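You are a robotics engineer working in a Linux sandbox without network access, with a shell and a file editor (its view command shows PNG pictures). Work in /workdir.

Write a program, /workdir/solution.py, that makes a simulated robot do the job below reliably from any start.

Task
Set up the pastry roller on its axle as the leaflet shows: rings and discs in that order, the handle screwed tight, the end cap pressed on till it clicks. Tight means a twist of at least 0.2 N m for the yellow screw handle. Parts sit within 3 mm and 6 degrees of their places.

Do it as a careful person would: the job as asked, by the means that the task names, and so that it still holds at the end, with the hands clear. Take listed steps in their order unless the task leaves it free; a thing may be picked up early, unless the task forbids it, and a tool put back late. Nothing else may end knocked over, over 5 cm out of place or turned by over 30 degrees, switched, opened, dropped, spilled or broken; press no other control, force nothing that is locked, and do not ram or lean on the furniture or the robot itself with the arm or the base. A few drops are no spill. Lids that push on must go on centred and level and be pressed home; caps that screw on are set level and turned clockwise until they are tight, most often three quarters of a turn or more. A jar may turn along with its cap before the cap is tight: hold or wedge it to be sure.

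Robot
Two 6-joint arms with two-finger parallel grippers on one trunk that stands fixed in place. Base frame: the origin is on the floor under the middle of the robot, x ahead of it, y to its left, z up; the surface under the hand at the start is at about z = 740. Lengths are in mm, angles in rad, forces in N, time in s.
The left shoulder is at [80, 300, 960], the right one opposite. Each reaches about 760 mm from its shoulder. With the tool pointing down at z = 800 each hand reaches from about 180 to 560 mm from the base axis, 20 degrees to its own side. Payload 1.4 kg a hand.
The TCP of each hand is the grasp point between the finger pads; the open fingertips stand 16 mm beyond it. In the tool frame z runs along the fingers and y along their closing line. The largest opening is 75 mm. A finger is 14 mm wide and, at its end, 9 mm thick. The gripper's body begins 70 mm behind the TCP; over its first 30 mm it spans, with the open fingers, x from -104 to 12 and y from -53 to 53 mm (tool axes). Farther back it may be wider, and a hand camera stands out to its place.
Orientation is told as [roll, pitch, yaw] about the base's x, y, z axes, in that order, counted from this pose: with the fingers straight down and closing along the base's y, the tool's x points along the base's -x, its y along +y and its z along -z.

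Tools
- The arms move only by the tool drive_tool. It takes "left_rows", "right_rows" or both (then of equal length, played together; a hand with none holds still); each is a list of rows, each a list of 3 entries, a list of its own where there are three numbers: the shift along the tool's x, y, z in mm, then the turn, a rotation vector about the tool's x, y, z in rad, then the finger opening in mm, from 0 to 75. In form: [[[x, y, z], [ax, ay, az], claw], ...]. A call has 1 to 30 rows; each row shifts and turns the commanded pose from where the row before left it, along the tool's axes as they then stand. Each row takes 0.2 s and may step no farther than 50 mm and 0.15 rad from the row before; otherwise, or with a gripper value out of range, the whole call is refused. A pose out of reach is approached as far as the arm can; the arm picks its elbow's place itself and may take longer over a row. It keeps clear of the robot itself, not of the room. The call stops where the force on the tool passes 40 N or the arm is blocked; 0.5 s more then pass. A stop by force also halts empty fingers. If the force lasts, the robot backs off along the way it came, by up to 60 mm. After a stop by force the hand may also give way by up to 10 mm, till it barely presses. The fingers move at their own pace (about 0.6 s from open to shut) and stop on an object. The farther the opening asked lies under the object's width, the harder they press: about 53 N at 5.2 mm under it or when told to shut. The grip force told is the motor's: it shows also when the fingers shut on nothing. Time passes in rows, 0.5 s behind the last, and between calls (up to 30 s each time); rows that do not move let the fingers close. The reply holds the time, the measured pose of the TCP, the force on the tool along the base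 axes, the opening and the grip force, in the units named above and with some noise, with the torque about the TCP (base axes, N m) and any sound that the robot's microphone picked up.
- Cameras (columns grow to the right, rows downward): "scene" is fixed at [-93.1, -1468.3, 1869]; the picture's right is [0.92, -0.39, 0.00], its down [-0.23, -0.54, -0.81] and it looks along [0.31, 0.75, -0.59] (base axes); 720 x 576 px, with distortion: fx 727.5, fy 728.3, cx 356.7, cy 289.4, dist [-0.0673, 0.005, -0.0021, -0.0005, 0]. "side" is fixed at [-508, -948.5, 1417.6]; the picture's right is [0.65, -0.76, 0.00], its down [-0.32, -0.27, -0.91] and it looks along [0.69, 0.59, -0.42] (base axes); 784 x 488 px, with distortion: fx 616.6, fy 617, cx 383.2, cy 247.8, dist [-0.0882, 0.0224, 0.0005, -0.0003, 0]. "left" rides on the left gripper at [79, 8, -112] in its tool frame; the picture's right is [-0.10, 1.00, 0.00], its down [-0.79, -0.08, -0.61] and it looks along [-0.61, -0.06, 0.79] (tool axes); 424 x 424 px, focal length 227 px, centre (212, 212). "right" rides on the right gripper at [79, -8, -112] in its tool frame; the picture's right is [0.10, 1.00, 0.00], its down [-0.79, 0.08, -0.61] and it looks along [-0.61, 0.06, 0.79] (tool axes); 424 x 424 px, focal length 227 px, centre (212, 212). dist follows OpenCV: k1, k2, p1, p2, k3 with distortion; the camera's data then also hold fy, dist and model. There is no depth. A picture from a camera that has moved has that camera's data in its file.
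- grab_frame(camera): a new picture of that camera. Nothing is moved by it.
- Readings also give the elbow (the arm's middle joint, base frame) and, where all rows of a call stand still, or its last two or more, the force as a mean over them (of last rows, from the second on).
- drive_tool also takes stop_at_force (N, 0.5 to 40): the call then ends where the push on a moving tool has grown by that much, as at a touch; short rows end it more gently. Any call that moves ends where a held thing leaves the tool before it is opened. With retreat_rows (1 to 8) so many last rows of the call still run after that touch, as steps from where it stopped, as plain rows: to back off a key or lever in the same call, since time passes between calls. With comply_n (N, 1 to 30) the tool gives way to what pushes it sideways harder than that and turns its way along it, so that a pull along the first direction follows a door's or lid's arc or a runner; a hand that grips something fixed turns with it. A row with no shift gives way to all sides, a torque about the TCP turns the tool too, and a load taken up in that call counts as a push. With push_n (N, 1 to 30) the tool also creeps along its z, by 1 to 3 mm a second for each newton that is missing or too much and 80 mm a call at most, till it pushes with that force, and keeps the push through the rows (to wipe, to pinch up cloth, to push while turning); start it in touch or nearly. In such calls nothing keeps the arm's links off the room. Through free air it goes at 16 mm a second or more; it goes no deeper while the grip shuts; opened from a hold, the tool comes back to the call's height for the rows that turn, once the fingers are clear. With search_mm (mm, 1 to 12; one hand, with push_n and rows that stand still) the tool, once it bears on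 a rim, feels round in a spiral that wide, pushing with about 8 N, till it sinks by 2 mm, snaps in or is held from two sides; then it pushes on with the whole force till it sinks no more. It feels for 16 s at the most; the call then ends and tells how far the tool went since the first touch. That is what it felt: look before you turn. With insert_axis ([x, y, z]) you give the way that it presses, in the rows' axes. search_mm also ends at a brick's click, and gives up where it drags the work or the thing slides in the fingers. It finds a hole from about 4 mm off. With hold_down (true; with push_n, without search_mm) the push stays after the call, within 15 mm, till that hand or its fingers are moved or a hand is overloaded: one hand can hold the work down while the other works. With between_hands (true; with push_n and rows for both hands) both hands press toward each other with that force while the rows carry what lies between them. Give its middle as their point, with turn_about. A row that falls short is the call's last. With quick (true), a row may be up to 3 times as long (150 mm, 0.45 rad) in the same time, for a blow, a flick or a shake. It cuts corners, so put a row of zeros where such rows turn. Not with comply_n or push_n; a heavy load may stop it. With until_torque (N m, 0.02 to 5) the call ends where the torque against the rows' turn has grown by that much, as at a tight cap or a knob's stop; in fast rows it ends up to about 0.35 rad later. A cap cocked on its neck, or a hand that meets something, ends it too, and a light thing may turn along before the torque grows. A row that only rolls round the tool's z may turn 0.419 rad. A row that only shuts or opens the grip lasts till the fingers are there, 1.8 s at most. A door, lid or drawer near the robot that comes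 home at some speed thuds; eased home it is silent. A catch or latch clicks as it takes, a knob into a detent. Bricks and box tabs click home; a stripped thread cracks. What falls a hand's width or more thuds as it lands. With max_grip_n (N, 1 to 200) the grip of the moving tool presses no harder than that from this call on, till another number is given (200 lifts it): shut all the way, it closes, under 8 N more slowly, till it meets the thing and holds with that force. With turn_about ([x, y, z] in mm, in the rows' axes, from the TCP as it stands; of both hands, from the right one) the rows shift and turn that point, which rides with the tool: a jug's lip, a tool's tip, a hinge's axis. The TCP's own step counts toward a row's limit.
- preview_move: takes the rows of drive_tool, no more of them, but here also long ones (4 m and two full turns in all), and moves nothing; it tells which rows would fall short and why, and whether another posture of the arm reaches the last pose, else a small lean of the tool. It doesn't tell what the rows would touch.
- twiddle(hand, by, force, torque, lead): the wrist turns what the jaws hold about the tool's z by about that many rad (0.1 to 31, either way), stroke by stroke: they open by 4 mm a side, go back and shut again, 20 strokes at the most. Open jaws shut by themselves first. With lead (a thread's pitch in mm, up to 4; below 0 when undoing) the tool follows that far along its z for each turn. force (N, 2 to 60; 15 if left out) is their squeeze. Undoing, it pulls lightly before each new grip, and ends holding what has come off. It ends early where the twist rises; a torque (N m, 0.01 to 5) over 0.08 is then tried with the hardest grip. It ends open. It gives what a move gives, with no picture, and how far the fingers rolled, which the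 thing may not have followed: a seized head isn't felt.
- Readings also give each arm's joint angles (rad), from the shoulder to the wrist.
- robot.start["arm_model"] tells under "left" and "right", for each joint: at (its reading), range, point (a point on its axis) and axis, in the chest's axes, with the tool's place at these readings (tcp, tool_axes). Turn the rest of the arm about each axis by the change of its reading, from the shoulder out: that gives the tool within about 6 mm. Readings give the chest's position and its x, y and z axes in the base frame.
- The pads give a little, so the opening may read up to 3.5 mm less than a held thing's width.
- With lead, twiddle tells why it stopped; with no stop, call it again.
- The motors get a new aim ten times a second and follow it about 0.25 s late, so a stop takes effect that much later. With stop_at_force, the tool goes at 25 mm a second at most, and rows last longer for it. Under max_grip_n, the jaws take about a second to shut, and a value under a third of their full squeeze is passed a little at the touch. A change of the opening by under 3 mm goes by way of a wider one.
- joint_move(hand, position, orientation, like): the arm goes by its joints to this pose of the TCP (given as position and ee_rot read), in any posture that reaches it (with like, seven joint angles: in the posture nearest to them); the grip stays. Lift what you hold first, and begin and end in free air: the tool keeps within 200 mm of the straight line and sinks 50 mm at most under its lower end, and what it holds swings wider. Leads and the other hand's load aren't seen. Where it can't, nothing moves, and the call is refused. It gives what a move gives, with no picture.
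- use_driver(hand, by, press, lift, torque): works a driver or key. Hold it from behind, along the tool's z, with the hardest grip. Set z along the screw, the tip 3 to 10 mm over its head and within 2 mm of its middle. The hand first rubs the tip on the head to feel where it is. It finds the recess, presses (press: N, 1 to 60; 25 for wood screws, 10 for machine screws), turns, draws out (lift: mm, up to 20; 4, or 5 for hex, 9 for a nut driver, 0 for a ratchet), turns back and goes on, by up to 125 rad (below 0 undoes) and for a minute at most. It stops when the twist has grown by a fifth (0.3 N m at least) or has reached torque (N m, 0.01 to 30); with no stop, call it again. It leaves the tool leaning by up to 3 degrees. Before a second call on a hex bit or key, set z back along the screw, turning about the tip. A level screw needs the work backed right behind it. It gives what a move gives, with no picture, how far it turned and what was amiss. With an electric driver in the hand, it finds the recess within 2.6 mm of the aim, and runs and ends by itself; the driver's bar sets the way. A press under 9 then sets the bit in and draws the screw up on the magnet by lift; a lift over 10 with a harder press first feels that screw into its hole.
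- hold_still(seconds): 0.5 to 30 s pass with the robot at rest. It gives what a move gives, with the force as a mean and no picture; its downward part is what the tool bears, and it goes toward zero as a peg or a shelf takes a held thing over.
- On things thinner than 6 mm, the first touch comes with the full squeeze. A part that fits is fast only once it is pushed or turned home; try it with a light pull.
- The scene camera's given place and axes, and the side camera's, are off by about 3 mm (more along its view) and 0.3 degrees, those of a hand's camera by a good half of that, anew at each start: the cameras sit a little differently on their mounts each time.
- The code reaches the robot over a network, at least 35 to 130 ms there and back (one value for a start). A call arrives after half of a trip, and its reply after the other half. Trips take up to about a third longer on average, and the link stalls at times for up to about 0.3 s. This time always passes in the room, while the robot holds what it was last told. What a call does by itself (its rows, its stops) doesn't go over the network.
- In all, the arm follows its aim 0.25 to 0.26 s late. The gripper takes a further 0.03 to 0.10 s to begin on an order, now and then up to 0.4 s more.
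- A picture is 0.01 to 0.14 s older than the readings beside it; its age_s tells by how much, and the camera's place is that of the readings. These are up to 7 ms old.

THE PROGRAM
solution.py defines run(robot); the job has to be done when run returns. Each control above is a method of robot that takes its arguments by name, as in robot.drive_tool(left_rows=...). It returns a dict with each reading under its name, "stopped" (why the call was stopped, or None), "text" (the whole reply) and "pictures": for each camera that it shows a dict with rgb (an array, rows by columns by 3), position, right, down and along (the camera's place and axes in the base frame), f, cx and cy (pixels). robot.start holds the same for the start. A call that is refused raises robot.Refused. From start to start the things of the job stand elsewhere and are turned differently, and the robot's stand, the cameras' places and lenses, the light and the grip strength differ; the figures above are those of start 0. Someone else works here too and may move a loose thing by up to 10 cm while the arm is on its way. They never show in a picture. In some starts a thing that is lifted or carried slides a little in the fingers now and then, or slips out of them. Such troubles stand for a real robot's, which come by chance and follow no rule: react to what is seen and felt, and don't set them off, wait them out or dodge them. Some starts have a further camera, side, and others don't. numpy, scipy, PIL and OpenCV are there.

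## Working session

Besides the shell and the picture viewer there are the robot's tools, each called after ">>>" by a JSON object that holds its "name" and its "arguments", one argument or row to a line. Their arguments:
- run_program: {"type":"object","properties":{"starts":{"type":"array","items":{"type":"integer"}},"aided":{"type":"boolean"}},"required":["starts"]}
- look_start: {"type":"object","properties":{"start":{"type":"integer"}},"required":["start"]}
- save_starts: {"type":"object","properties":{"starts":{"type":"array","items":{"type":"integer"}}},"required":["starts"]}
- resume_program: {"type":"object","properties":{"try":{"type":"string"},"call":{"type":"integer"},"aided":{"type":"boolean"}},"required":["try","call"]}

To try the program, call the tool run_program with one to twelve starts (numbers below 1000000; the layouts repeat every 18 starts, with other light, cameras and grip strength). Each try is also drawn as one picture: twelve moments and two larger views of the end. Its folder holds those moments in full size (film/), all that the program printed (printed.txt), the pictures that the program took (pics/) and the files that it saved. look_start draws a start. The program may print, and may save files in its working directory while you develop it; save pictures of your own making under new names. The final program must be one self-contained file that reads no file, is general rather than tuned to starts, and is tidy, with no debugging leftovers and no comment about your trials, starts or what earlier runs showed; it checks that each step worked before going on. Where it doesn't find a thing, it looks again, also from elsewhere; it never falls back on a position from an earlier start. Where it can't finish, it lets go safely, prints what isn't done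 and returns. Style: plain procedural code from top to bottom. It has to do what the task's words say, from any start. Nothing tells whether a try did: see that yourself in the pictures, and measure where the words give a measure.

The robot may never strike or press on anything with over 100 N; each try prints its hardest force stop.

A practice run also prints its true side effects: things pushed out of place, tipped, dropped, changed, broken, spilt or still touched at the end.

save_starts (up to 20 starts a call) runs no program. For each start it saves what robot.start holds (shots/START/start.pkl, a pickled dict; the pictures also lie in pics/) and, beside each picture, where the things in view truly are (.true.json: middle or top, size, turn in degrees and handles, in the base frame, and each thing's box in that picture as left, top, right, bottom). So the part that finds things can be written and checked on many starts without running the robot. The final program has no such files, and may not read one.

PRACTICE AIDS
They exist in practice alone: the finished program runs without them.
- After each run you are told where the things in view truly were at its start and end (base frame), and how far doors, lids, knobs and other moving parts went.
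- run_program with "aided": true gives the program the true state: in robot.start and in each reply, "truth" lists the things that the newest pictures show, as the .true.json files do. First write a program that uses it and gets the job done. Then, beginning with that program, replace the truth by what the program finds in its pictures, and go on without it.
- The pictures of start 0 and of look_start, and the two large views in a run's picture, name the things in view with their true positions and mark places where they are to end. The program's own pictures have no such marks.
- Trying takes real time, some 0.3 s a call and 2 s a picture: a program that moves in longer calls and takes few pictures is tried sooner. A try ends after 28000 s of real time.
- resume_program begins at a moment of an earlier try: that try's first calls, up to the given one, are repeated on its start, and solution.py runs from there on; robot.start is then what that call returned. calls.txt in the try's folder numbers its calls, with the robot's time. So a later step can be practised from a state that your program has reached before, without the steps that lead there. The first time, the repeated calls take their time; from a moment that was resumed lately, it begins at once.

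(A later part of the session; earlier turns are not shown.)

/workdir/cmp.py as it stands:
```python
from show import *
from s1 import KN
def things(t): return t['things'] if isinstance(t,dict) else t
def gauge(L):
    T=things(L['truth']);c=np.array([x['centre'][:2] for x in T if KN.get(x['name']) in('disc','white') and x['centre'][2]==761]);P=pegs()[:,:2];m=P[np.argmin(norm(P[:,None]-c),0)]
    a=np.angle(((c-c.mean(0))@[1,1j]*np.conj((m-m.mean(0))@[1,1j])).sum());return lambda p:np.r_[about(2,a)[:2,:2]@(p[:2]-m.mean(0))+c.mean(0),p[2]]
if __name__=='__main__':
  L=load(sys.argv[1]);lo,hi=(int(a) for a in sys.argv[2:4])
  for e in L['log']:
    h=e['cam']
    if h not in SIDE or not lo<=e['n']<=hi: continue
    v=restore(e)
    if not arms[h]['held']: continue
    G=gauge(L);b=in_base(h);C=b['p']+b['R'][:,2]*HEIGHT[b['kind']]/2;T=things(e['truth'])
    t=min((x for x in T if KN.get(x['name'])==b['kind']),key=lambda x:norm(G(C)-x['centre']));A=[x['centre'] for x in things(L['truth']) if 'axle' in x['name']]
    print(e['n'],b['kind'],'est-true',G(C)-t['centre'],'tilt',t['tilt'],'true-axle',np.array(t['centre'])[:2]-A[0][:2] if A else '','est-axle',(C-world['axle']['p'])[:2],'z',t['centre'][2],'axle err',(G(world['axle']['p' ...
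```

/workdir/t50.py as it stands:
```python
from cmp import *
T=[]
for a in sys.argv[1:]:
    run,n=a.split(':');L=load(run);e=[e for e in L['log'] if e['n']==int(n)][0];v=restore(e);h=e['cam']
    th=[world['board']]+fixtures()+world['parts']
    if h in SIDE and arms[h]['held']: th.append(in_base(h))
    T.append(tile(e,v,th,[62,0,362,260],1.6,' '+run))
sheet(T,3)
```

```bash
cd /workdir && awk '/\[432\]/,0' runs/030_start140/say.txt | cut -c1-200 | head -50; awk '/\[449\]/,0' runs/030_start147/say.txt | cut -c1-200; python3 t50.py 030_start147:453 030_start147:455 030_start147:457 030_start140:207 030_start139:257 030_start142:161
```

```text
  bearing [2.95 3.98 0.36] [-0.21 -0.19 -0.02] [0.86 0.   0.78 0.81 0.96 0.99] [449]
  refit 7 [-0.9  -1.28  0.32  0.2   1.35  0.67  0.    0.  ] rms 0.96
  travel right 1 22.0 [ 310.07 -129.75  892.2 ]
 [19] picture right
  bearing [-2.97 -1.03 -3.36] [ 0.19 -0.49  0.15] [0.81 0.99 0.89 0.83 0.79 0.93] [516]
  refit 8 [ 1.45  1.54  1.96  0.83  0.89 -2.15 -0.65  0.02] rms 1.18
  travel right 1 22.0 [295.93 158.85 854.66]
 [21] picture right
  bearing [1.97 0.42 1.36] [-0.03  0.17  0.14] [0.84 0.82 0.96 0.85 0.82 0.97] [556]
  refit 9 [-0.44  0.05 -0.33  0.16  0.52 -0.91 -0.74  0.1 ] rms 1.25
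  travel right 2 22.0 [456.91 -95.62 916.58]
 [23] picture right
  bearing [0.64 2.01 0.27] [ 0.09  0.17 -0.05] [0.84 0.91 0.   0.85 0.96 0.  ] [318]
  refit 10 [-0.31 -1.1  -0.43 -1.61 -0.24 -0.12  0.75  0.18] rms 1.21
  travel right 2 22.0 [372.2  113.3  822.72]
 [25] picture right
  bearing [1.87 0.8  0.24] [ 0.07 -0.14  0.22] [0.   0.89 0.   0.93 0.79 0.99] [250]
  refit 11 [-1.96 -0.47 -0.41 -0.08  1.45 -2.25 -0.67 -0.14] rms 1.32
  travel right 1 22.0 [ 389.48 -116.2   982.25]
 [27] picture right
  bearing [-0.67  1.75  0.05] [ 0.03 -0.11 -0.04] [0.87 0.91 0.   0.95 1.   0.33] [357]
  refit 12 [ 0.39 -1.08 -0.2  -1.34  0.55 -0.87  0.48 -0.  ] rms 1.27
  bearing [ 0.48 -0.11 -0.2 ] [-0.03 -0.04 -0.14] [0.77 0.95 0.98 0.96 0.97 0.93] [433]
  bearing [-0.96  1.42 -0.84] [-0.07 -0.21  0.03] [0.75 0.9  0.97 0.89 0.88 0.97] [462]
  bearing [ 0.72 -0.69 -1.24] [ 0.09  0.07 -0.11] [0.73 0.97 0.97 1.   0.93 0.96] [389]
  bearing [1.71 0.61 1.78] [-0.15  0.14  0.03] [0.8  0.96 1.   1.   1.   0.95] [522]
  bearing [-4.06 -2.65 -1.23] [ 0.07 -0.21 -0.12] [0.84 0.   0.84 0.88 0.99 0.96] [494]
  bearing [-0.6  -0.17  0.43] [ 0.    0.04 -0.09] [0.85 0.58 0.   0.9  0.74 0.96] [348]
  bearing [0.33 1.42 0.04] [-0.19 -0.13 -0.15] [0.86 0.   0.89 0.81 0.94 0.99] [458]
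  bearing [-1.62 -0.86 -0.99] [ 0.02 -0.27 -0.01] [0.81 0.99 0.89 0.83 0.81 0.93] [514]
  bearing [-0.2  -0.56  0.13] [-0.05 -0.    0.08] [0.84 0.88 0.95 0.84 0.92 0.97] [571]
  bearing [ 0.26  0.79 -0.2 ] [ 0.04  0.1  -0.08] [0.86 0.89 0.   0.85 0.96 0.  ] [316]
  bearing [ 1.26  0.29 -0.05] [-0.01 -0.1   0.17] [0.   0.84 0.   0.94 0.79 0.99] [252]
  bearing [-0.58  1.46  0.01] [ 0.01 -0.09 -0.05] [0.88 0.91 0.   0.95 1.   0.33] [357]
  refit 12 [ 0.36 -1.06 -0.28 -1.31  0.62 -0.82  0.54  0.1 ] rms 1.28
  axle? [ 509.93 -109.51  740.  ] [0.97 0.97 0.91 1.   0.91 0.   0.5  0.   0.99 0.87 0.9  0.86 0.9 ]
  axle? [471.88  12.64 740.  ] [0.28 0.29 0.03 0.18 0.12 0.11 0.26 0.07 0.23 0.   0.17 0.   0.09]
  axle? [ 509.94 -109.51  740.  ] [0.9  0.97 0.91 1.   0.9  0.   0.5  0.   0.99 0.87 0.9  0.86 0.9 ]
  axle? [ 509.94 -109.51  740.  ] [0.98 0.97 0.91 1.   0.9  0.   0.5  0.   0.99 0.87 0.9  0.86 0.9 ]
  axle? [464.2  40.7 740. ] [0.16 0.26 0.29 0.27 0.14 0.06 0.   0.09 0.28 0.   0.14 0.   0.22]
  axle? [ 509.94 -109.51  740.  ] [0.91 0.97 0.91 1.   0.9  0.   0.5  0.   0.99 0.87 0.9  0.86 0.9 ]
  axle? [ 509.93 -109.51  740.  ] [0.99 0.97 0.9  1.   0.9  0.   0.5  0.   0.99 0.87 0.9  0.86 0.9 ]
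  axle? [ 509.94 -109.51  740.  ] [0.88 0.97 0.91 1.   0.9  0.   0.5  0.   0.99 0.87 0.9  0.86 0.9 ]
  axle? [ 509.93 -109.51  740.  ] [0.9  0.97 0.91 1.   0.9  0.   0.5  0.   0.99 0.87 0.9  0.86 0.9 ]
  axle? [ 509.93 -109.51  740.  ] [0.9  0.98 0.91 1.   0.91 0.   0.5  0.   0.99 0.87 0.9  0.86 0.9 ]
  axle? [481.66  42.76 740.  ] [0.33 0.24 0.   0.22 0.17 0.14 0.3  0.09 0.28 0.   0.17 0.   0.2 ]
  bearing [ 0.58 -0.14 -0.04] [-0.04 -0.03 -0.13] [0.77 0.95 0.98 0.96 0.98 0.93] [434]
  bearing [-0.83  1.61 -0.79] [-0.06 -0.21  0.03] [0.74 0.9  0.95 0.89 0.88 0.98] [459]
  bearing [ 0.58 -0.77 -1.18] [ 0.11  0.05 -0.11] [0.73 0.97 0.97 1.   0.95 0.96] [388]
  bearing [1.87 0.53 1.97] [-0.17  0.16  0.04] [0.79 0.95 1.   1.   1.   0.95] [520]
  bearing [-3.95 -2.71 -1.24] [ 0.07 -0.2  -0.11] [0.84 0.   0.84 0.88 0.99 0.96] [492]
  bearing [-0.7  -0.26  0.55] [-0.01  0.04 -0.08] [0.84 0.5  0.   0.91 0.74 0.97] [346]
  bearing [0.39 1.4  0.08] [-0.19 -0.11 -0.15] [0.86 0.   0.89 0.83 0.96 0.99] [461]
  bearing [-1.67 -0.9  -0.82] [ 0.01 -0.26 -0.01] [0.82 0.99 0.89 0.84 0.81 0.93] [515]
  bearing [-0.23 -0.53  0.15] [-0.05 -0.01  0.08] [0.83 0.88 0.95 0.84 0.92 0.98] [569]
  bearing [ 0.4   0.74 -0.1 ] [ 0.03  0.12 -0.08] [0.84 0.89 0.   0.83 0.96 0.  ] [315]
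  bearing [ 1.15  0.13 -0.07] [-0.   -0.11  0.23] [0.   0.84 0.   0.95 0.8  0.99] [251]
  bearing [-0.59  1.47  0.04] [-0.   -0.1  -0.04] [0.87 0.91 0.   0.95 1.   0.33] [357]
  refit 12 [ 0.37 -1.08 -0.21 -1.31  0.62 -0.82  0.5   0.14] rms 1.28
  axle? [ 509.93 -109.52  740.  ] [0.97 0.97 0.91 1.   0.91 0.   0.5  0.   0.99 0.87 0.9  0.86 0.9 ]
  axle? [464.94  18.98 740.  ] [0.28 0.33 0.03 0.18 0.15 0.1  0.26 0.07 0.3  0.   0.17 0.   0.13]
  axle? [ 509.93 -109.52  740.  ] [0.9  0.98 0.91 1.   0.91 0.   0.5  0.   0.99 0.87 0.9  0.86 0.9 ]
  axle? [ 509.93 -109.52  740.  ] [0.98 0.97 0.9  1.   0.91 0.   0.5  0.   0.99 0.87 0.9  0.86 0.9 ]
  axle? [464.23  40.65 740.  ] [0.16 0.27 0.26 0.28 0.14 0.07 0.   0.09 0.27 0.   0.14 0.   0.21]
  axle? [ 509.92 -109.52  740.  ] [0.91 0.97 0.91 1.   0.91 0.   0.5  0.   0.99 0.87 0.9  0.86 0.9 ]
  axle? [ 509.93 -109.52  740.  ] [0.99 0.97 0.91 1.   0.91 0.   0.5  0.   0.99 0.87 0.9  0.86 0.9 ]
  axle? [ 509.93 -109.52  740.  ] [0.86 0.97 0.91 1.   0.91 0.   0.5  0.   0.99 0.87 0.9  0.86 0.9 ]
  axle? [ 509.93 -109.52  740.  ] [0.9  0.97 0.91 1.   0.91 0.   0.5  0.   0.99 0.87 0.9  0.86 0.9 ]
  axle? [ 509.92 -109.52  740.  ] [0.9  0.98 0.91 1.   0.91 0.   0.5  0.   0.99 0.87 0.9  0.86 0.9 ]
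  axle? [482.78  43.96 740.  ] [0.33 0.26 0.   0.21 0.17 0.14 0.29 0.14 0.28 0.   0.13 0.   0.22]
cap [ 514.06 -218.    740.  ] 0.75 True
orange [520.96 -33.23 740.  ] 0.74 True
disc [386.22  83.37 756.  ] 0.74 True
white [394.68 204.75 756.  ] 0.74 True
disc [323.13  28.11 756.  ] 0.74 True
white [444.38  18.07 756.  ] 0.73 True
handle [ 578.96 -164.34  740.  ] 0.71 True
disc [267.17  93.04 756.  ] 0.63 True
disc [509.27  75.85 756.  ] 0.60 True
green [674.43  47.49 740.  ] 0.56 True
blue [402.29 -80.76 744.99] 0.54 False
SAVED a_0 at call 27
PLAN white [394.68 204.75 756.  ] ('right', np.float64(0.8107612635863337), np.float64(0.6981317007977318), None)
  travel right 1 22.0 [392.47 202.43 816.26]
 [29] picture right
  bearing [0. 0. 0.] [0. 0. 0.] [0. 0. 0. 0. 0. 0.] [0]
  seen white [394.35 204.23 756.  ] [-0.34 -0.52  0.  ] [0. 0. 1.] 0.90 True [0.84 0.46 0.9 ]
   settle [1.13 0.32 4.14]
   settle [ 0.48 -0.72 -0.88]
  grip 54.3 [ 1.05 -0.44 -0.15]
 [36] picture right
  hold [ 7.64  0.   13.33] [-0.27  0.02 -0.44] [ 0.  0. -0.] 0.86 0.86 54.3
  travel right 2 22.0 [ 507.48 -110.63  977.6 ]
 [38] picture right
  hold [ 7.37  0.02 12.89] [ 0.05 -0.15  0.09] [ 0.    0.01 -0.  ] 0.93 0.93 54.3
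  bearing [0.19 0.2  1.28] [-0.01 -0.03 -0.22] [0.93 0.95 0.   0.   0.   0.98] [266]
  refit 13 [ 0.09 -0.06 -1.36 -0.13  0.33  0.86  0.54  0.73] rms 1.29
 [40] picture right
  hold [ 7.42 -0.13 12.97] [ 0.07  0.03 -0.16] [-0. -0.  0.] 0.93 0.93 54.3
   settle [-0.13 -0.16  0.39]
  sink [-0.05 -0.1   0.65] [ 0.2 -0.1 -0.3]
  hop (0, 0) [-0.05 -0.1  -7.35]
  sink [ 0.22 -0.55  0.74] [-0.1 -0.3  0.8]
  down 93.25315410779868 [  0.49  -0.89 -92.44] [-0.2  0.2  1.7]
 [48] picture right
  on axle white [-0.37  0.15  0.58] [-0.01 -0.    1.  ] 0.83 1
SAVED a_1 at call 48
PLAN disc [386.22  83.37 756.  ] ('right', np.float64(0.9835712571524879), np.float64(0.5235987755982988), None)
  travel right 3 22.0 [384.84  81.29 811.86]
 [50] picture right
  bearing [0.73 1.35 0.08] [-0.09 -0.16 -0.1 ] [0.76 0.   0.98 1.   0.89 0.91] [454]
  refit 14 [-0.69 -1.99  0.2  -0.27  1.19  0.66  0.    0.  ] rms 1.31
  seen disc [387.23  83.36 756.  ] [ 1.01 -0.01  0.  ] [0. 0. 1.] 0.93 True [0.99 0.86 0.93]
   settle [-1.17  0.47  2.67]
   settle [ 0.15 -0.42 -1.05]
  grip 49.9 [ 0.55 -0.74 -1.06]
 [57] picture right
  hold [2.5  0.01 9.88] [0.65 0.02 0.12] [ 0.  0. -0.] 0.97 0.97 49.9
  travel right 2 22.0 [ 508.7  -109.51  973.24]
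 [59] picture right
  hold [ 3.15  0.03 10.  ] [-4.85 -0.3   3.53] [ 0.01  0.02 -0.01] 0.62 0.91 48.4
  bearing [ 1.06  2.63 -3.28] [ 0.14 -0.06 -0.1 ] [0.9  0.7  0.   0.99 0.  ] [297]
  refit 15 [-0.33 -1.39  2.78 -1.12  0.21  0.43  2.18  0.09] rms 1.34
 [61] picture right
  hold [-1.7  -0.27 13.53] [ 0.06  0.03 -0.06] [ 0. -0. -0.] 0.91 0.91 48.4
   settle [-0.24 -0.59 -1.46]
   settle [ 1.21  0.64 -0.36]
   settle [ 0.58 -0.28 -0.17]
  sink [-0.72  0.32  2.03] [1.8 0.9 1.6]
  hop (0, 0) [-0.72  0.32 -5.97]
  sink [-0.2   0.17  2.96] [1.2 0.8 0.1]
  down 81.7768418026016 [  0.03   0.47 -78.5 ] [-1.6 -1.3  0. ]
 [71] picture right
  on axle disc [ 0.36  0.68 -0.98] [0.01 0.   1.  ] 0.81 1
SAVED a_2 at call 71
PLAN orange [520.96 -33.23 740.  ] ('left', np.float64(-1.6731410820969295), np.float64(0.7853981633974483), None)
  travel right 2 22.0 [ 210.73 -470.91 1077.3 ]
  travel left 1 50.0 [ 233.34  286.53 1052.6 ]
 [75] picture left
  bearing [ 4.91 -1.4   4.57] [ 4.11 -0.99 -3.15] [0.72 0.   0.81 1.   0.84] [260, 254, 253]
  refit 1 [ 0.12  0.42 -0.09 -0.11  0.03  0.06  0.    0.  ] rms 0.15
  travel left 1 50.0 [282.05 -47.75 896.92]
 [77] picture left
  bearing [ 1.25 -1.61 -0.01] [ 0.27 -0.95 -0.24] [0.91 0.54 0.97 0.98 0.95] [514, 509, 511]
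  refit 2 [ 0.11 -0.14  0.14  0.05  0.09  0.22  0.03 -0.01] rms 0.11
  travel left 1 50.0 [466.02 151.47 925.08]
 [80] picture left
  bearing [-1.48 -1.01 -3.24] [-0.24 -0.18 -0.02] [0.86 0.   0.69 0.82 0.86] [432, 426, 431]
  refit 3 [ 0.63  0.02  0.46  0.44  0.2  -0.36  0.    0.  ] rms 0.30
  travel left 1 22.0 [ 108.65  199.28 1018.06]
 [83] picture left
  bearing [-0.66  2.02 -1.27] [-0.89 -0.41 -0.09] [0.65 0.48 0.95 0.94 0.96] [274]
  refit 4 [-0.22 -0.87  0.14  0.82  1.06  0.29  2.77 -1.28] rms 0.83
  bearing [ 1.44 -0.86  1.64] [0.17 0.36 0.01] [0.72 0.   0.81 1.   0.84] [256]
  bearing [ 0.26  0.43 -0.5 ] [ 0.04  0.08 -0.05] [0.92 0.55 0.99 0.96 0.94] [519]
  bearing [-0.9  -0.38  0.31] [-0.02 -0.23  0.1 ] [0.85 0.   0.68 0.8  0.86] [426]
  bearing [ 0.26  1.95 -0.34] [-0.29 -0.07 -0.12] [0.64 0.47 0.95 0.91 0.96] [274]
  refit 4 [-0.17 -0.8   0.2   0.85  1.02  0.27  2.79 -1.62] rms 0.84
  bearing [ 1.53 -0.95  2.06] [0.2  0.38 0.  ] [0.72 0.   0.79 1.   0.83] [255]
  bearing [ 0.22  0.36 -0.38] [ 0.04  0.09 -0.05] [0.92 0.55 0.97 0.96 0.94] [517]
  bearing [-1.03 -0.56  0.61] [ 0.02 -0.25  0.1 ] [0.86 0.   0.68 0.83 0.85] [430]
  bearing [ 0.36  1.91 -0.02] [-0.26 -0.05 -0.14] [0.65 0.51 0.93 0.97 0.96] [277]
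  refit 4 [-0.23 -0.77  0.2   0.84  1.04  0.32  2.76 -1.6 ] rms 0.85
  travel left 1 22.0 [350.3  124.54 823.74]
 [85] picture left
  bearing [ 1.03  0.05 -0.48] [0.17 0.32 0.08] [0.77 0.   0.73 0.91 0.86] [433]
  refit 5 [-0.4  -0.11 -0.25 -0.46 -0.52 -0.76  0.    0.  ] rms 0.80
  travel left 1 22.0 [486.6   45.54 887.5 ]
 [87] picture left
  bearing [7.34 4.46 5.9 ] [-0.88  3.13 -0.07] [0.   0.38 0.86 0.   0.  ] [123]
  refit 6 [-3.59 -0.57 -2.51  7.23 -4.91 -0.44  0.    0.  ] rms 1.60
  travel left 1 22.0 [328.18 175.71 828.6 ]
 [89] picture left
  bearing [ 0.08 -0.61  2.05] [0.72 0.03 0.12] [0.67 0.   0.77 0.81 0.68] [412]
  refit 7 [ 0.78  0.81 -1.47 -1.72  0.03 -1.13  0.    0.  ] rms 1.55
  travel left 2 22.0 [ 408.7  -123.9   841.37]
 [92] picture left
  bearing [-1.79  0.06  2.17] [-0.22 -0.05 -0.13] [0.98 0.63 0.93 0.   0.  ] [251]
  refit 8 [ 0.67  0.8  -1.23  0.11  0.15  0.2   0.2   0.85] rms 1.52
  travel left 2 22.0 [394.43  56.13 890.24]
 [94] picture left
  bearing [-0.68 -1.95 -0.04] [ 0.28 -0.16 -0.04] [0.89 0.54 0.97 0.74 0.72] [576]
  refit 9 [ 0.24  1.74 -0.22 -0.1   0.34  0.34 -0.3  -0.51] rms 1.49
  travel left 1 22.0 [287.14  25.63 888.47]
 [96] picture left
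  bearing [ 0.63  1.03 -1.59] [ 0.2   0.13 -0.06] [0.97 0.32 0.98 1.   0.96] [473]
  refit 10 [-0.96 -0.94  1.6  -1.37 -1.44  0.07  0.    0.  ] rms 1.47
  travel left 1 22.0 [393.92  76.68 824.27]
 [98] picture left
  bearing [-0.33 -0.33  0.16] [-0.14  0.04 -0.15] [0.97 0.   0.93 0.   0.95] [284]
  refit 11 [ 0.44  0.35 -0.29  1.   -0.39  1.15  0.    0.  ] rms 1.42
  travel left 1 22.0 [ 407.24 -101.24  866.34]
 [100] picture left
  bearing [-0.04 -0.48  0.88] [-0.11 -0.06  0.09] [0.   0.73 0.88 0.   0.  ] [198]
  refit 12 [ 0.1   0.25 -0.4   0.61  0.66  0.3   0.08  1.64] rms 1.38
  bearing [0.36 0.12 1.03] [-0.05  0.19 -0.05] [0.73 0.   1.   0.91 0.82] [264]
  bearing [ 0.63  0.43 -0.17] [ 0.1   0.12 -0.02] [0.92 0.55 0.96 0.94 0.97] [518]
  bearing [-1.22 -0.32 -0.56] [-0.11 -0.22  0.08] [0.85 0.   0.79 0.86 0.67] [426]
  bearing [-1.63  1.97 -0.85] [-0.38 -0.32 -0.15] [0.65 0.46 0.91 0.94 0.95] [274]
  bearing [0.13 0.03 0.06] [-0.01 -0.01  0.11] [0.76 0.08 0.73 0.88 0.88] [432]
  bearing [ 0.47 -1.05  1.99] [0.37 0.33 0.15] [0.   0.55 0.93 0.   0.  ] [159]
  bearing [-0.92 -0.54  1.56] [ 0.47 -0.05  0.2 ] [0.68 0.   0.78 0.8  0.7 ] [418]
  bearing [-0.72  0.05  1.16] [-0.1   0.11 -0.1 ] [0.98 0.63 0.92 0.   0.  ] [253]
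  bearing [-0.13 -1.17 -0.36] [ 0.23 -0.09 -0.02] [0.89 0.53 0.97 0.75 0.71] [577]
  bearing [ 0.4   0.48 -1.03] [ 0.16  0.09 -0.04] [0.97 0.42 0.98 0.98 0.96] [475]
  bearing [-0.15 -0.16  0.04] [-0.11  0.03 -0.12] [0.97 0.   0.93 0.   0.95] [284]
  bearing [ 0.17 -0.7   0.73] [-0.12 -0.05  0.16] [0.   0.73 0.92 0.   0.  ] [199]
  refit 12 [-0.09  0.13 -0.3   0.65  0.64  0.14 -0.02  1.92] rms 0.93
  bearing [0.26 0.27 1.06] [-0.07  0.2  -0.04] [0.73 0.   1.   0.9  0.82] [264]
  bearing [ 0.69  0.34 -0.14] [ 0.11  0.13 -0.02] [0.92 0.55 0.96 0.95 0.97] [518]
  bearing [-0.89  0.03 -0.72] [-0.16 -0.17  0.09] [0.85 0.   0.82 0.86 0.67] [428]
  bearing [-1.49  1.34 -0.83] [-0.33 -0.36 -0.12] [0.6  0.49 0.93 0.89 0.93] [263]
  bearing [0.14 0.09 0.04] [-0.03  0.    0.13] [0.76 0.08 0.73 0.9  0.88] [434]
  bearing [ 0.81 -0.71  2.14] [0.39 0.45 0.11] [0.   0.52 0.94 0.   0.  ] [157]
  bearing [-0.77 -0.41  1.43] [ 0.42 -0.03  0.21] [0.69 0.   0.75 0.8  0.68] [415]
  bearing [-0.69  0.1   1.16] [-0.09  0.13 -0.11] [0.98 0.64 0.92 0.   0.  ] [254]
  bearing [-0.09 -1.16 -0.37] [ 0.23 -0.08 -0.01] [0.89 0.54 0.97 0.75 0.7 ] [575]
  bearing [ 0.45  0.49 -1.02] [ 0.17  0.1  -0.03] [0.97 0.34 0.98 1.   0.96] [474]
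  bearing [-0.18 -0.2   0.  ] [-0.1   0.04 -0.11] [0.97 0.   0.93 0.   0.95] [284]
  bearing [-0.01 -0.28  1.05] [-0.06  0.07  0.03] [0.   0.72 0.83 0.   0.  ] [195]
  refit 12 [-0.    0.09 -0.49  0.51  0.53  0.15  0.07  1.94] rms 0.93
PLAN orange [520.61 -31.92 740.  ] ('left', np.float64(-1.6716316794960173), np.float64(0.6981317007977318), None)
  travel left 2 22.0 [520.93 -28.73 803.26]
 [103] picture left
  bearing [-0.54 -0.37 -4.06] [-1.28  0.4   0.92] [0.   0.64 0.   0.83 0.  ] [206]
  refit 13 [ 0.83  0.7   2.48  1.61 -0.42 -0.94  0.39  0.39] rms 0.96
  seen orange [520.46 -31.62 740.  ] [-0.14  0.31  0.  ] [0. 0. 1.] 0.87 True [0.71 0.79 0.87]
   settle [ 1.41 -0.71  4.26]
   settle [ 0.34 -0.04 -0.44]
  grip 43.2 [ 1.18 -0.45 -1.39]
 [110] picture left
  hold [ 8.69 -0.06 14.73] [ 0.07 -0.2  -0.41] [ 0.01  0.   -0.01] 0.92 0.92 43.2
< truncated lines 233-262 >
...2  0.01 -0.05] [ 0.  0. -0.] 0.83 0.83 45.0
   settle [ 0.05 -1.16 -0.37]
   settle [-0.17 -1.01 -1.53]
   settle [ 1.7   0.55 -0.5 ]
   settle [ 0.34  0.32 -0.52]
  sink [ 0.3  -0.13  1.92] [ 2.2  1.1 -0.2]
  hop (0, 0) [ 0.3  -0.13 -6.08]
  sink [-0.1   0.78  3.  ] [2.6 1.2 1.2]
  down 79.27617758560928 [ -0.02   0.71 -76.01] [ 2.6 -0.4  1.1]
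 [146] picture right
  on axle orange [-0.3  -0.58  0.67] [-0.01  0.01  1.  ] 0.97 1
SAVED a_3 at call 146
PLAN disc [324.21  26.26 756.  ] ('right', np.float64(0.9797123595497508), np.float64(0.5235987755982988), None)
  travel right 2 22.0 [322.82  24.19 811.86]
 [148] picture right
  bearing [-0.2  -0.38  0.45] [ 0.01 -0.18 -0.01] [0.76 0.   0.98 0.9  0.96] [520]
  refit 18 [ 0.27  0.59 -0.64 -0.02  1.61  0.1   0.    0.  ] rms 1.30
  seen disc [322.57  26.93 756.  ] [-1.64  0.66  0.  ] [0. 0. 1.] 0.93 True [1.   0.85 0.93]
   settle [-0.33 -1.04  1.  ]
  grip 49.9 [-0.59 -1.35  0.74]
 [154] picture right
  hold [ 2.35  0.01 12.03] [0.48 0.05 0.39] [ 0.   -0.01 -0.  ] 0.97 0.97 49.8
  travel right 2 22.0 [ 507.19 -109.93  975.19]
 [156] picture right
  hold [ 2.83  0.06 12.42] [-0.35  0.08  0.26] [-0.01  0.    0.  ] 0.95 0.95 49.8
  bearing [0.53 0.39 0.84] [-0.    0.19 -0.17] [0.93 0.7  0.   0.95] [374]
  refit 19 [-0.16 -0.13 -0.85 -0.66 -0.2   0.62 -0.02 -0.16] rms 1.27
 [158] picture right
  hold [ 2.47  0.14 12.68] [-0.17  0.04  0.3 ] [ 0. -0. -0.] 0.97 0.97 49.8
   settle [ 1.   -1.84 -1.13]
   settle [-1.45 -0.89 -2.  ]
   settle [0.37 0.1  0.17]
  sink [0.14 0.38 2.96] [2.1 0.8 0.2]
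  hop (0, 0) [ 0.14  0.38 -5.04]
  sink [-0.07  0.33  4.15] [-0.8 -1.4  0.1]
  stir 1.5 [-4.1  -1.68 -6.58] [ 0.1 -0.3 -0.7]
  down 81.95513259533327 [  0.77   0.27 -76.23] [1.2 0.1 1.4]
 [169] picture right
  on axle disc [ 1.07  0.3  -0.47] [-0. -0.  1.] 0.96 1
SAVED a_4 at call 169
PLAN green [671.28  46.95 740.  ] ('left', np.float64(-0.5670170574024798), np.float64(0.8726646259971648), None)
  travel right 2 22.0 [ 210.41 -471.34 1077.35]
PLAN green [671.28  46.95 740.  ] ('left', np.float64(-0.5670170574024798), np.float64(0.8726646259971648), None)
  travel left 2 22.0 [668.05  49.01 802.15]
 [174] picture left
  bearing [0. 0. 0.] [0. 0. 0.] [0. 0. 0. 0.] [0]
  seen green [671.31  48.43 740.  ] [0.02 1.48 0.  ] [0. 0. 1.] 0.87 True [0.95 0.51 0.87]
   settle [-1.58  0.45  0.01]
   settle [-0.2   0.22 -1.46]
   settle [ 0.63 -0.52  0.82]
  grip 46.3 [ 0.46 -0.86  0.85]
 [182] picture left
  hold [11.91  0.03 13.81] [-0.84 -0.18 -0.26] [-0.01  0.    0.01] 0.74 0.74 46.3
  travel left 2 22.0 [ 508.17 -106.05  980.15]
 [184] picture left
  hold [11.07 -0.15 13.55] [ 0.03 -0.16  1.56] [-0.03  0.    0.04] 0.70 0.85 46.3
  bearing [ 0.6  -1.26  4.8 ] [1.1  1.52 0.19] [0.   0.74 0.   0.  ] [164]
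  refit 15 [-0.18  0.28 -3.87  1.13 -1.09 -0.16 -2.13  0.81] rms 1.00
 [186] picture left
  hold [11.11 -0.3  15.11] [ 0.07  0.11 -0.05] [-0. -0.  0.] 0.80 0.80 46.3
   settle [-0.45  0.05 -1.12]
  sink [0.04 0.2  3.67] [ 0.1 -0.7  1.3]
  hop (0, 0) [ 0.04  0.2  -4.33]
  sink [ 1.64 -0.01  8.12] [-0.1 -0.7  0.6]
  stir 1.5 [-2.95  2.98 -8.53] [ 1.7 -1.7  0.6]
  down 77.0 [ -0.67   0.49 -74.7 ] [0.5 0.  1.2]
 [195] picture left
  on axle green [-0.17 -0.64 -0.52] [ 0.03 -0.02  1.  ] 0.92 1
SAVED a_5 at call 195
PLAN disc [265.99  91.42 756.  ] ('right', np.float64(1.5065259616568345), np.float64(0.5235987755982988), None)
  travel left 1 22.0 [ 209.74  453.72 1070.09]
PLAN disc [265.99  91.42 756.  ] ('right', np.float64(1.5065259616568345), np.float64(0.5235987755982988), None)
  travel right 1 22.0 [265.83  88.92 811.86]
 [200] picture right
  bearing [1.72 1.33 1.47] [-0.51  0.6  -0.09] [0.   0.   0.94 0.  ] [106]
  refit 20 [-0.51 -0.72 -0.84 -0.59 -0.83  1.06  0.    0.  ] rms 1.26
  seen disc [266.06  91.48 756.  ] [0.07 0.06 0.  ] [0. 0. 1.] 0.91 True [0.96 0.83 0.91]
   settle [-1.3   0.93  3.39]
   settle [ 0.24 -0.56 -0.53]
  grip 51.6 [ 0.43 -0.89 -1.  ]
 [207] picture right
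  hold [ 1.97  0.01 10.22] [ 0.45  0.06 -0.26] [-0.01 -0.01  0.  ] 0.98 0.98 51.6
  travel right 2 22.0 [ 507.91 -109.63  972.83]
 [209] picture right
  hold [2.42 0.07 9.97] [-0.04  0.04  0.06] [-0.  0.  0.] 0.98 0.98 51.6
  bearing [ 0.21 -0.32  2.1 ] [-0.04  0.17 -0.13] [0.93 0.68 0.97] [424]
  refit 21 [-0.07  0.22 -2.53 -0.3  -0.02  0.4   0.29 -1.65] rms 1.26
 [211] picture right
  hold [ 2.38  0.11 10.02] [ 0.06 -0.02  0.  ] [ 0.  0. -0.] 0.99 0.99 51.6
   settle [ 0.69 -0.36  1.06]
  sink [ 0.45 -0.02  1.58] [ 1.6 -0.1  0.9]
  hop (0, 0) [ 0.45 -0.02 -6.42]
  sink [-0.45 -0.55 -0.4 ] [ 0.6 -0.4  1.5]
  down 51.543810080226876 [  0.01  -0.67 -51.55] [-0.1  0.   1.4]
 [219] picture right
  on axle disc [ 0.37 -0.31 -0.99] [-0.01 -0.    1.  ] 0.91 1
SAVED a_6 at call 219
PLAN blue [400.89 -82.33 745.13] ('right', np.float64(-0.3044013961214913), np.float64(0.5235987755982988), None)
  travel right 2 22.0 [400.87 -84.57 808.74]
 [221] picture right
  bearing [-1.3   1.61  6.01] [-0.7   0.51  0.05] [0.   0.74 0.97] [117]
  refit 22 [ 0.25 -0.31 -2.02  0.92  1.58 -1.95 -1.56 -2.7 ] rms 1.29
  seen blue [401.38 -83.01 745.  ] [ 0.49 -0.67 -0.14] [ 0.14 -0.17  0.98] 0.85 False [0.94 0.85]
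   settle [-0.61  0.53  1.6 ]
   settle [ 1.51 -0.16  0.42]
   settle [ 1.34 -0.77 -0.4 ]
   settle [ 1.34 -0.77 -0.4 ]
   settle [-0.65  1.48 -0.51]
   settle [-1.97  1.15 -0.35]
   settle [-0.07 -1.21 -0.67]
  grip 46.1 [ 0.41 -0.91 -0.24]
 [233] picture right
  hold [ 7.7   0.01 17.03] [ 0.22 -0.13 -0.08] [-0.01  0.01  0.01] 0.90 0.90 46.1
  travel right 3 22.0 [ 508.98 -109.29  981.62]
 [235] picture right
  hold [ 7.92 -0.12 16.96] [ 0.44  0.13 -0.23] [ 0.01 -0.01 -0.01] 0.82 0.82 43.7
  bearing [-0.71 -1.87  3.75] [-0.02  0.2  -0.08] [0.95 0.71 0.97] [460]
  refit 23 [ 0.37  1.03 -4.93  0.05 -0.68 -0.26  0.63 -0.37] rms 1.33
 [237] picture right
  hold [ 8.36  0.01 16.73] [-0.02 -0.08 -0.08] [ 0.01  0.   -0.  ] 0.84 0.84 43.7
   settle [1.03 0.34 1.13]
   settle [ 0.42 -0.47  1.3 ]
   settle [-0.35  0.5  -1.09]
  sink [0.88 0.35 5.05] [ 1.3  1.  -0.2]
  stir 2 [ -2.03  -0.04 -10.9 ] [2.3 1.  0.4]
  hop (0, 0) [ -2.03  -0.04 -18.9 ]
  sink [ 0.04  0.34 -5.77] [2.8 1.  0.6]
  down 49.0 [  0.96  -0.04 -46.06] [3.  1.3 1.1]
 [248] picture right
  on axle blue [ 0.5   0.72 -0.16] [0.01 0.   1.  ] 0.93 1
SAVED a_7 at call 248
PLAN disc [509.18  75.6  756.  ] ('left', np.float64(-0.043444957176625165), np.float64(0.6981317007977318), None)
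  travel right 1 22.0 [ 209.83 -471.26 1077.55]
PLAN disc [509.18  75.6  756.  ] ('left', np.float64(-0.043444957176625165), np.float64(0.6981317007977318), None)
  travel left 1 22.0 [505.97  75.74 811.26]
 [253] picture left
  bearing [ 0.49 -0.9   1.28] [-0.18  0.14  0.21] [0.   0.17 0.96] [111]
  refit 16 [-0.24  0.29 -0.83  0.62  1.5   0.71  0.    0.  ] rms 1.00
  seen disc [508.01  76.61 756.  ] [-1.17  1.    0.  ] [0. 0. 1.] 0.96 True [0.97 0.87 0.96]
   settle [ 0.68 -0.25  1.98]
   settle [-0.26  0.05 -0.41]
  grip 51.8 [-0.14  0.33 -1.13]
 [260] picture left
  hold [ 3.24 -0.02  9.17] [ 0.48 -0.09 -0.15] [-0.   -0.01  0.  ] 0.82 0.82 51.8
  travel left 2 22.0 [ 508.44 -105.41  972.3 ]
 [262] picture left
  hold [ 3.72 -0.11  9.02] [ 0.28  0.15 -0.09] [-0. -0.  0.] 0.75 0.75 51.8
  bearing [ 0.33 -0.41  1.05] [0.26 0.35 0.28] [0.   0.62] [287]
  refit 17 [-0.03  0.07 -1.1  -0.25 -0.62 -0.44  0.53  0.32] rms 0.98
 [264] picture left
  hold [4.   0.04 8.93] [ 0.17  0.03 -0.19] [-0. -0.  0.] 0.77 0.77 51.8
   settle [-0.72 -0.5  -0.53]
  sink [-0.41  0.15 -1.45] [ 2.9 -3.1  0.2]
  hop (0, 0) [-0.41  0.15 -9.45]
  sink [-1.11 -0.02 -0.46] [ 3.2 -1.7  0.8]
  down 23.628420174819325 [ -1.11  -0.02 -24.46] [ 3.2 -1.7  0.8]
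 [271] picture left
  on axle disc [-0.69 -0.69  0.4 ] [-0.02  0.02  1.  ] 0.92 1
SAVED a_8 at call 271
PLAN white [444.73  18.28 756.  ] ('left', np.float64(-0.6320467595774971), np.float64(0.7853981633974483), None)
  travel left 2 22.0 [441.88  20.37 815.76]
 [273] picture left
  bearing [ 3.84 -5.1   0.63] [-1.13  0.87  0.05] [0.   0.36] [54]
  seen white [444.31  19.48 756.  ] [-0.42  1.2   0.  ] [0. 0. 1.] 0.95 True [0.88 0.84 0.95]
   settle [-0.38 -0.79  2.94]
   settle [-1.22  0.89 -1.14]
   settle [-0.15  0.28 -0.85]
  grip 52.9 [ 0.08 -0.08 -0.56]
 [281] picture left
  hold [ 7.6   0.   12.48] [-0.34 -0.26 -0.74] [ 0.01  0.01 -0.01] 0.89 0.89 52.9
  travel left 2 22.0 [ 508.37 -105.39  976.47]
 [283] picture left
  hold [ 7.26 -0.26 11.74] [ 0.11  0.06 -0.07] [ 0.  0. -0.] 0.81 0.81 52.9
  bearing [0.55 0.34 2.19] [ 0.02  0.61 -0.18] [0.   0.64] [281]
  refit 18 [-0.08 -0.05 -3.08  1.45 -1.89  0.33  0.45  0.63] rms 1.01
 [285] picture left
  hold [ 7.37 -0.19 11.67] [ 0.07  0.04 -0.1 ] [ 0. -0. -0.] 0.82 0.82 52.9
   settle [-0.97  0.88 -4.04]
   settle [-0.22 -0.92 -3.24]
   settle [-0.56 -0.7  -1.77]
   settle [-0.56 -0.7  -0.62]
  sink [ 0.5  -0.08  3.94] [ 2.8 -1.  -0.2]
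  hop (0, 0) [ 0.5  -0.08 -4.06]
  sink [0.86 0.28 3.66] [-0.8  0.8  0. ]
  down 18.133684855398315 [  0.86   0.28 -18.34] [-0.8  0.8  0. ]
 [295] picture left
  on axle white [-0.4   0.51  0.94] [-0. -0.  1.] 0.99 1
SAVED a_9 at call 295
PLAN handle [ 579.2  -161.58  740.  ] ('right', np.float64(1.0323972924232647), np.float64(0.9599310885968813), None)
  travel left 1 22.0 [ 209.81  454.07 1070.15]
PLAN handle [ 579.2  -161.58  740.  ] ('right', np.float64(1.0323972924232647), np.float64(0.9599310885968813), None)
  travel right 1 22.0 [ 577.1  -165.1   823.87]
 [300] picture right
  bearing [-0.02 -1.29 -0.85] [ 0.01  0.18 -0.48] [0.22 0.48] [248]
  seen handle [ 580.07 -161.85  740.  ] [ 0.87 -0.27  0.  ] [0. 0. 1.] 0.97 True [0.9  0.54 0.97]
   settle [-1.83 -0.45  0.17]
   settle [0.68 0.45 0.88]
  grip 22.7 [0.69 0.39 0.88]
 [307] picture right
  hold [30.69  0.07 25.49] [-1.   -0.07  0.85] [ 0.  0. -0.] 0.85 0.85 22.7
  travel right 2 22.0 [ 510.09 -112.2  1002.42]
 [309] picture right
  hold [29.68 -0.   26.35] [1.82 0.31 1.58] [ 0.   -0.01 -0.01] 0.90 0.90 22.7
  bearing [3.55 2.31 0.28] [-0.21  0.2   0.01] [0.89 0.38] [181]
  refit 24 [-0.78 -0.4  -0.05  0.64 -0.18  1.93  0.    0.  ] rms 1.31
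 [311] picture right
  hold [31.5   0.31 27.93] [-0.12 -0.02  0.61] [ 0.  0. -0.] 0.90 0.90 22.7
   settle [-0.08 -0.    1.33]
   settle [-0.05  0.79 -0.15]
  sink [2.02 1.91 6.76] [2.6 0.4 4.1]
  hop (0, 0) [ 2.02  1.91 -1.24]
   settle [-0.62  3.33 -2.21]
   settle [-2.32  2.15 -3.24]
   settle [ 0.96  1.3  -1.74]
   settle [-0.82  0.27 -1.04]
  sink [1.51 0.79 7.74] [4.2 0.7 1.9]
  hop (-3, 0) [ 1.15 -2.19 -0.26]
   settle [-1.07 -6.72  0.5 ]
   settle [ 0.05 -1.72 -0.04]
   settle [ 1.15 -0.48  0.56]
   settle [ 0.53 -0.06  0.3 ]
  sink [-0.26  0.13  2.72] [ 2.4 -1.2  1.2]
  hop (3, 0) [ 0.1   3.11 -5.28]
  span 8.6 [ 2.5 -0.2 -0.1]
  thread False [ 0.64 -1.01 -6.68] [-2.3 -3.4  1.7] [-0.16 -0.07  0.08]
 [329] picture right
  hold [33.13  0.29 26.1 ] [-0.97 -0.24  1.18] [ 0.  0. -0.] 0.88 0.88 22.7
  span 7.3 [-2.2 -3.6 -2. ]
   settle [-2.2  -0.61  1.23]
   settle [-0.03 -0.02  0.75]
  stroke 2 [-0.44  0.03  0.73] [-3.4 -3.5  2.3] [0.04 0.15 0.03] 23.0
   settle [-0.58  0.44 -0.52]
  stroke 3 [ 0.35 -0.21 -1.98] [-3.3 -3.7  1.7] [0.07 0.01 0.09] 22.9
   settle [-0.86 -0.06  0.49]
  stroke 4 [ 0.99  0.56 -0.1 ] [-3.3 -3.2  2.3] [0.02 0.01 0.06] 23.2
   settle [-0.06  0.34 -0.14]
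  stroke 5 [ 0.36 -0.12  0.67] [-3.  -3.8  1.3] [-0.02 -0.02  0.05] 22.9
   settle [0.06 0.74 0.98]
  stroke 6 [ 0.27 -0.8   1.05] [-3.  -2.5  2.1] [-0.02  0.04  0.01] 22.6
   settle [ 0.26 -0.23  0.63]
  stroke 7 [ 0.25 -0.39 -0.09] [-4.  -3.7  1.4] [-0.06 -0.07  0.05] 22.7
   settle [0.38 0.17 0.95]
  stroke 8 [ 0.16  0.01 -0.42] [-2.7 -3.1  2.4] [-0.01  0.01  0.02] 23.1
   settle [-0.18  0.24  0.24]
  stroke 9 [ 0.8  -0.2  -0.18] [-2.4 -3.7  2.2] [-0.04 -0.12  0.09] 22.9
   settle [-0.58  0.68 -0.05]
  stroke 10 [ 0.59  0.53 -1.39] [-2.4 -3.9  2.6] [ 0.   -0.05  0.08] 22.7
   settle [-0.2   0.41  0.09]
  stroke 11 [ 0.27  0.24 -0.75] [-4.4 -4.1  2.6] [0.02 0.05 0.05] 22.8
   settle [ 0.43 -0.73 -0.03]
  stroke 12 [ 0.86 -0.74 -0.08] [-3.5 -3.2  2.3] [ 0.02 -0.02  0.06] 22.7
   settle [ 0.35 -0.84  0.1 ]
  stroke 13 [ 1.08  0.29 -0.41] [-2.3 -2.2  2.3] [-0.01 -0.04  0.03] 23.1
   settle [ 0.3  -0.3   0.62]
  stroke 14 [ 0.09  0.54 -0.03] [-1.8 -1.9  2.4] [0.   0.07 0.06] 23.1
   settle [ 0.13 -0.22 -1.18]
  stroke 15 [-0.19  0.1  -1.51] [-3.1 -3.   1.8] [-0.03 -0.05  0.02] 22.9
   settle [-0.27  0.12  0.62]
  stroke 16 [0.51 0.42 0.27] [-2.6 -3.7  2. ] [0.02 0.02 0.05] 22.8
   settle [-0.55 -0.34  0.28]
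  stroke 17 [0.04 0.87 0.06] [-0.5 -0.8  3.7] [-0.02  0.04  0.04] 22.7
   settle [-0.33  0.43  0.14]
  stroke 18 [-0.23  0.64 -0.78] [-3.  -3.9  2.4] [ 0.06 -0.02  0.08] 22.5
   settle [ 0.13  0.26 -1.15]
 [423] NOTE ['stopped in row 7 (right hand): the torque grew by the amount asked; the commanded pose is now the measured one']
  twist 0.4 0.05
 [429] picture right
  on axle handle [ 1.39  1.69 -0.12] [0.01 0.01 1.  ] 0.83 1
SAVED a_10 at call 429
PLAN cap [ 514.58 -217.07  740.  ] ('right', np.float64(0.18043761993250498), np.float64(0.5235987755982988), None)
  travel right 3 22.0 [ 512.12 -217.52  803.86]
 [431] picture right
  bearing [ 0.17 -0.5   3.15] [-1.15 -0.18  0.77] [0.   0.48] [117]
  seen cap [ 515.1  -217.66  740.  ] [ 0.52 -0.58  0.  ] [0. 0. 1.] 1.00 True [1.   0.55 1.  ]
   settle [-0.41 -0.31  3.49]
   settle [-0.49 -0.97  0.16]
  grip 26.3 [-0.57 -0.73 -0.9 ]
 [438] picture right
  hold [ 6.22  0.03 17.14] [0.32 0.07 0.19] [ 0.    0.01 -0.  ] 0.83 0.83 26.3
  travel right 2 22.0 [ 508.02 -109.82 1032.27]
 [440] picture right
  hold [ 6.53  0.11 17.33] [-0.02  0.01  0.03] [-0.  0.  0.] 0.81 0.81 26.3
  bearing [ 0.82 -0.69  0.32] [0.05 0.1  0.23] [0.88 0.48] [253]
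  refit 25 [-0.24  0.42 -0.11 -0.15 -0.31 -0.83  0.5  -0.74] rms 1.29
 [442] picture right
  hold [ 6.52  0.12 17.36] [-0.03 -0.05  0.02] [-0. -0.  0.] 0.81 0.81 26.3
   settle [ 0.41  0.01 -1.95]
   settle [-0.38  0.95 -0.39]
   settle [ 1.29  0.58 -0.38]
   settle [ 0.11  0.44 -0.79]
  sink [0.19 0.04 1.96] [2.1 1.7 0.7]
  hop (0, 0) [ 0.19  0.04 -6.04]
  press 10 [ 0.33  0.9  -1.63] [-1.8 -0.1  8.1] 
 [449] NOTE ['heard: snap']
  press 15 [ 0.17  0.36 -3.08] [ 0.6 -0.2 12.1]  snap
 [453] picture right
  on axle cap [-0.81 -0.36 -0.96] [-0. -0.  1.] 0.07 3
  travel right 1 22.0 [ 386.51 -173.12 1044.35]
 [455] picture right
  bearing [-8.86  2.77  5.72] [ 0.17  1.05 -0.9 ] [0.31 0.07] [88]
  refit 26 [ 1.56 -0.97 -2.25 -3.96 -6.07 -6.17  0.    0.  ] rms 1.44
  on axle cap [ 2.41 -3.3   8.02] [ 0.   -0.01  1.  ] 0.35 3
  travel right 1 22.0 [ 377.59 -108.91 1068.93]
 [457] picture right
  bearing [ 0.39 -0.35  0.99] [ 0.09 -0.02  0.22] [0.  0.4] [184]
  on axle cap [ 0.02 -0.45 -1.22] [ 0.01 -0.    1.  ] 1.00 1
  travel left 1 22.0 [ 209.81  454.07 1070.15]
  travel right 1 22.0 [ 209.56 -471.35 1077.64]
calls 459 real 1893.469272851944 cpu 227.350280135
```

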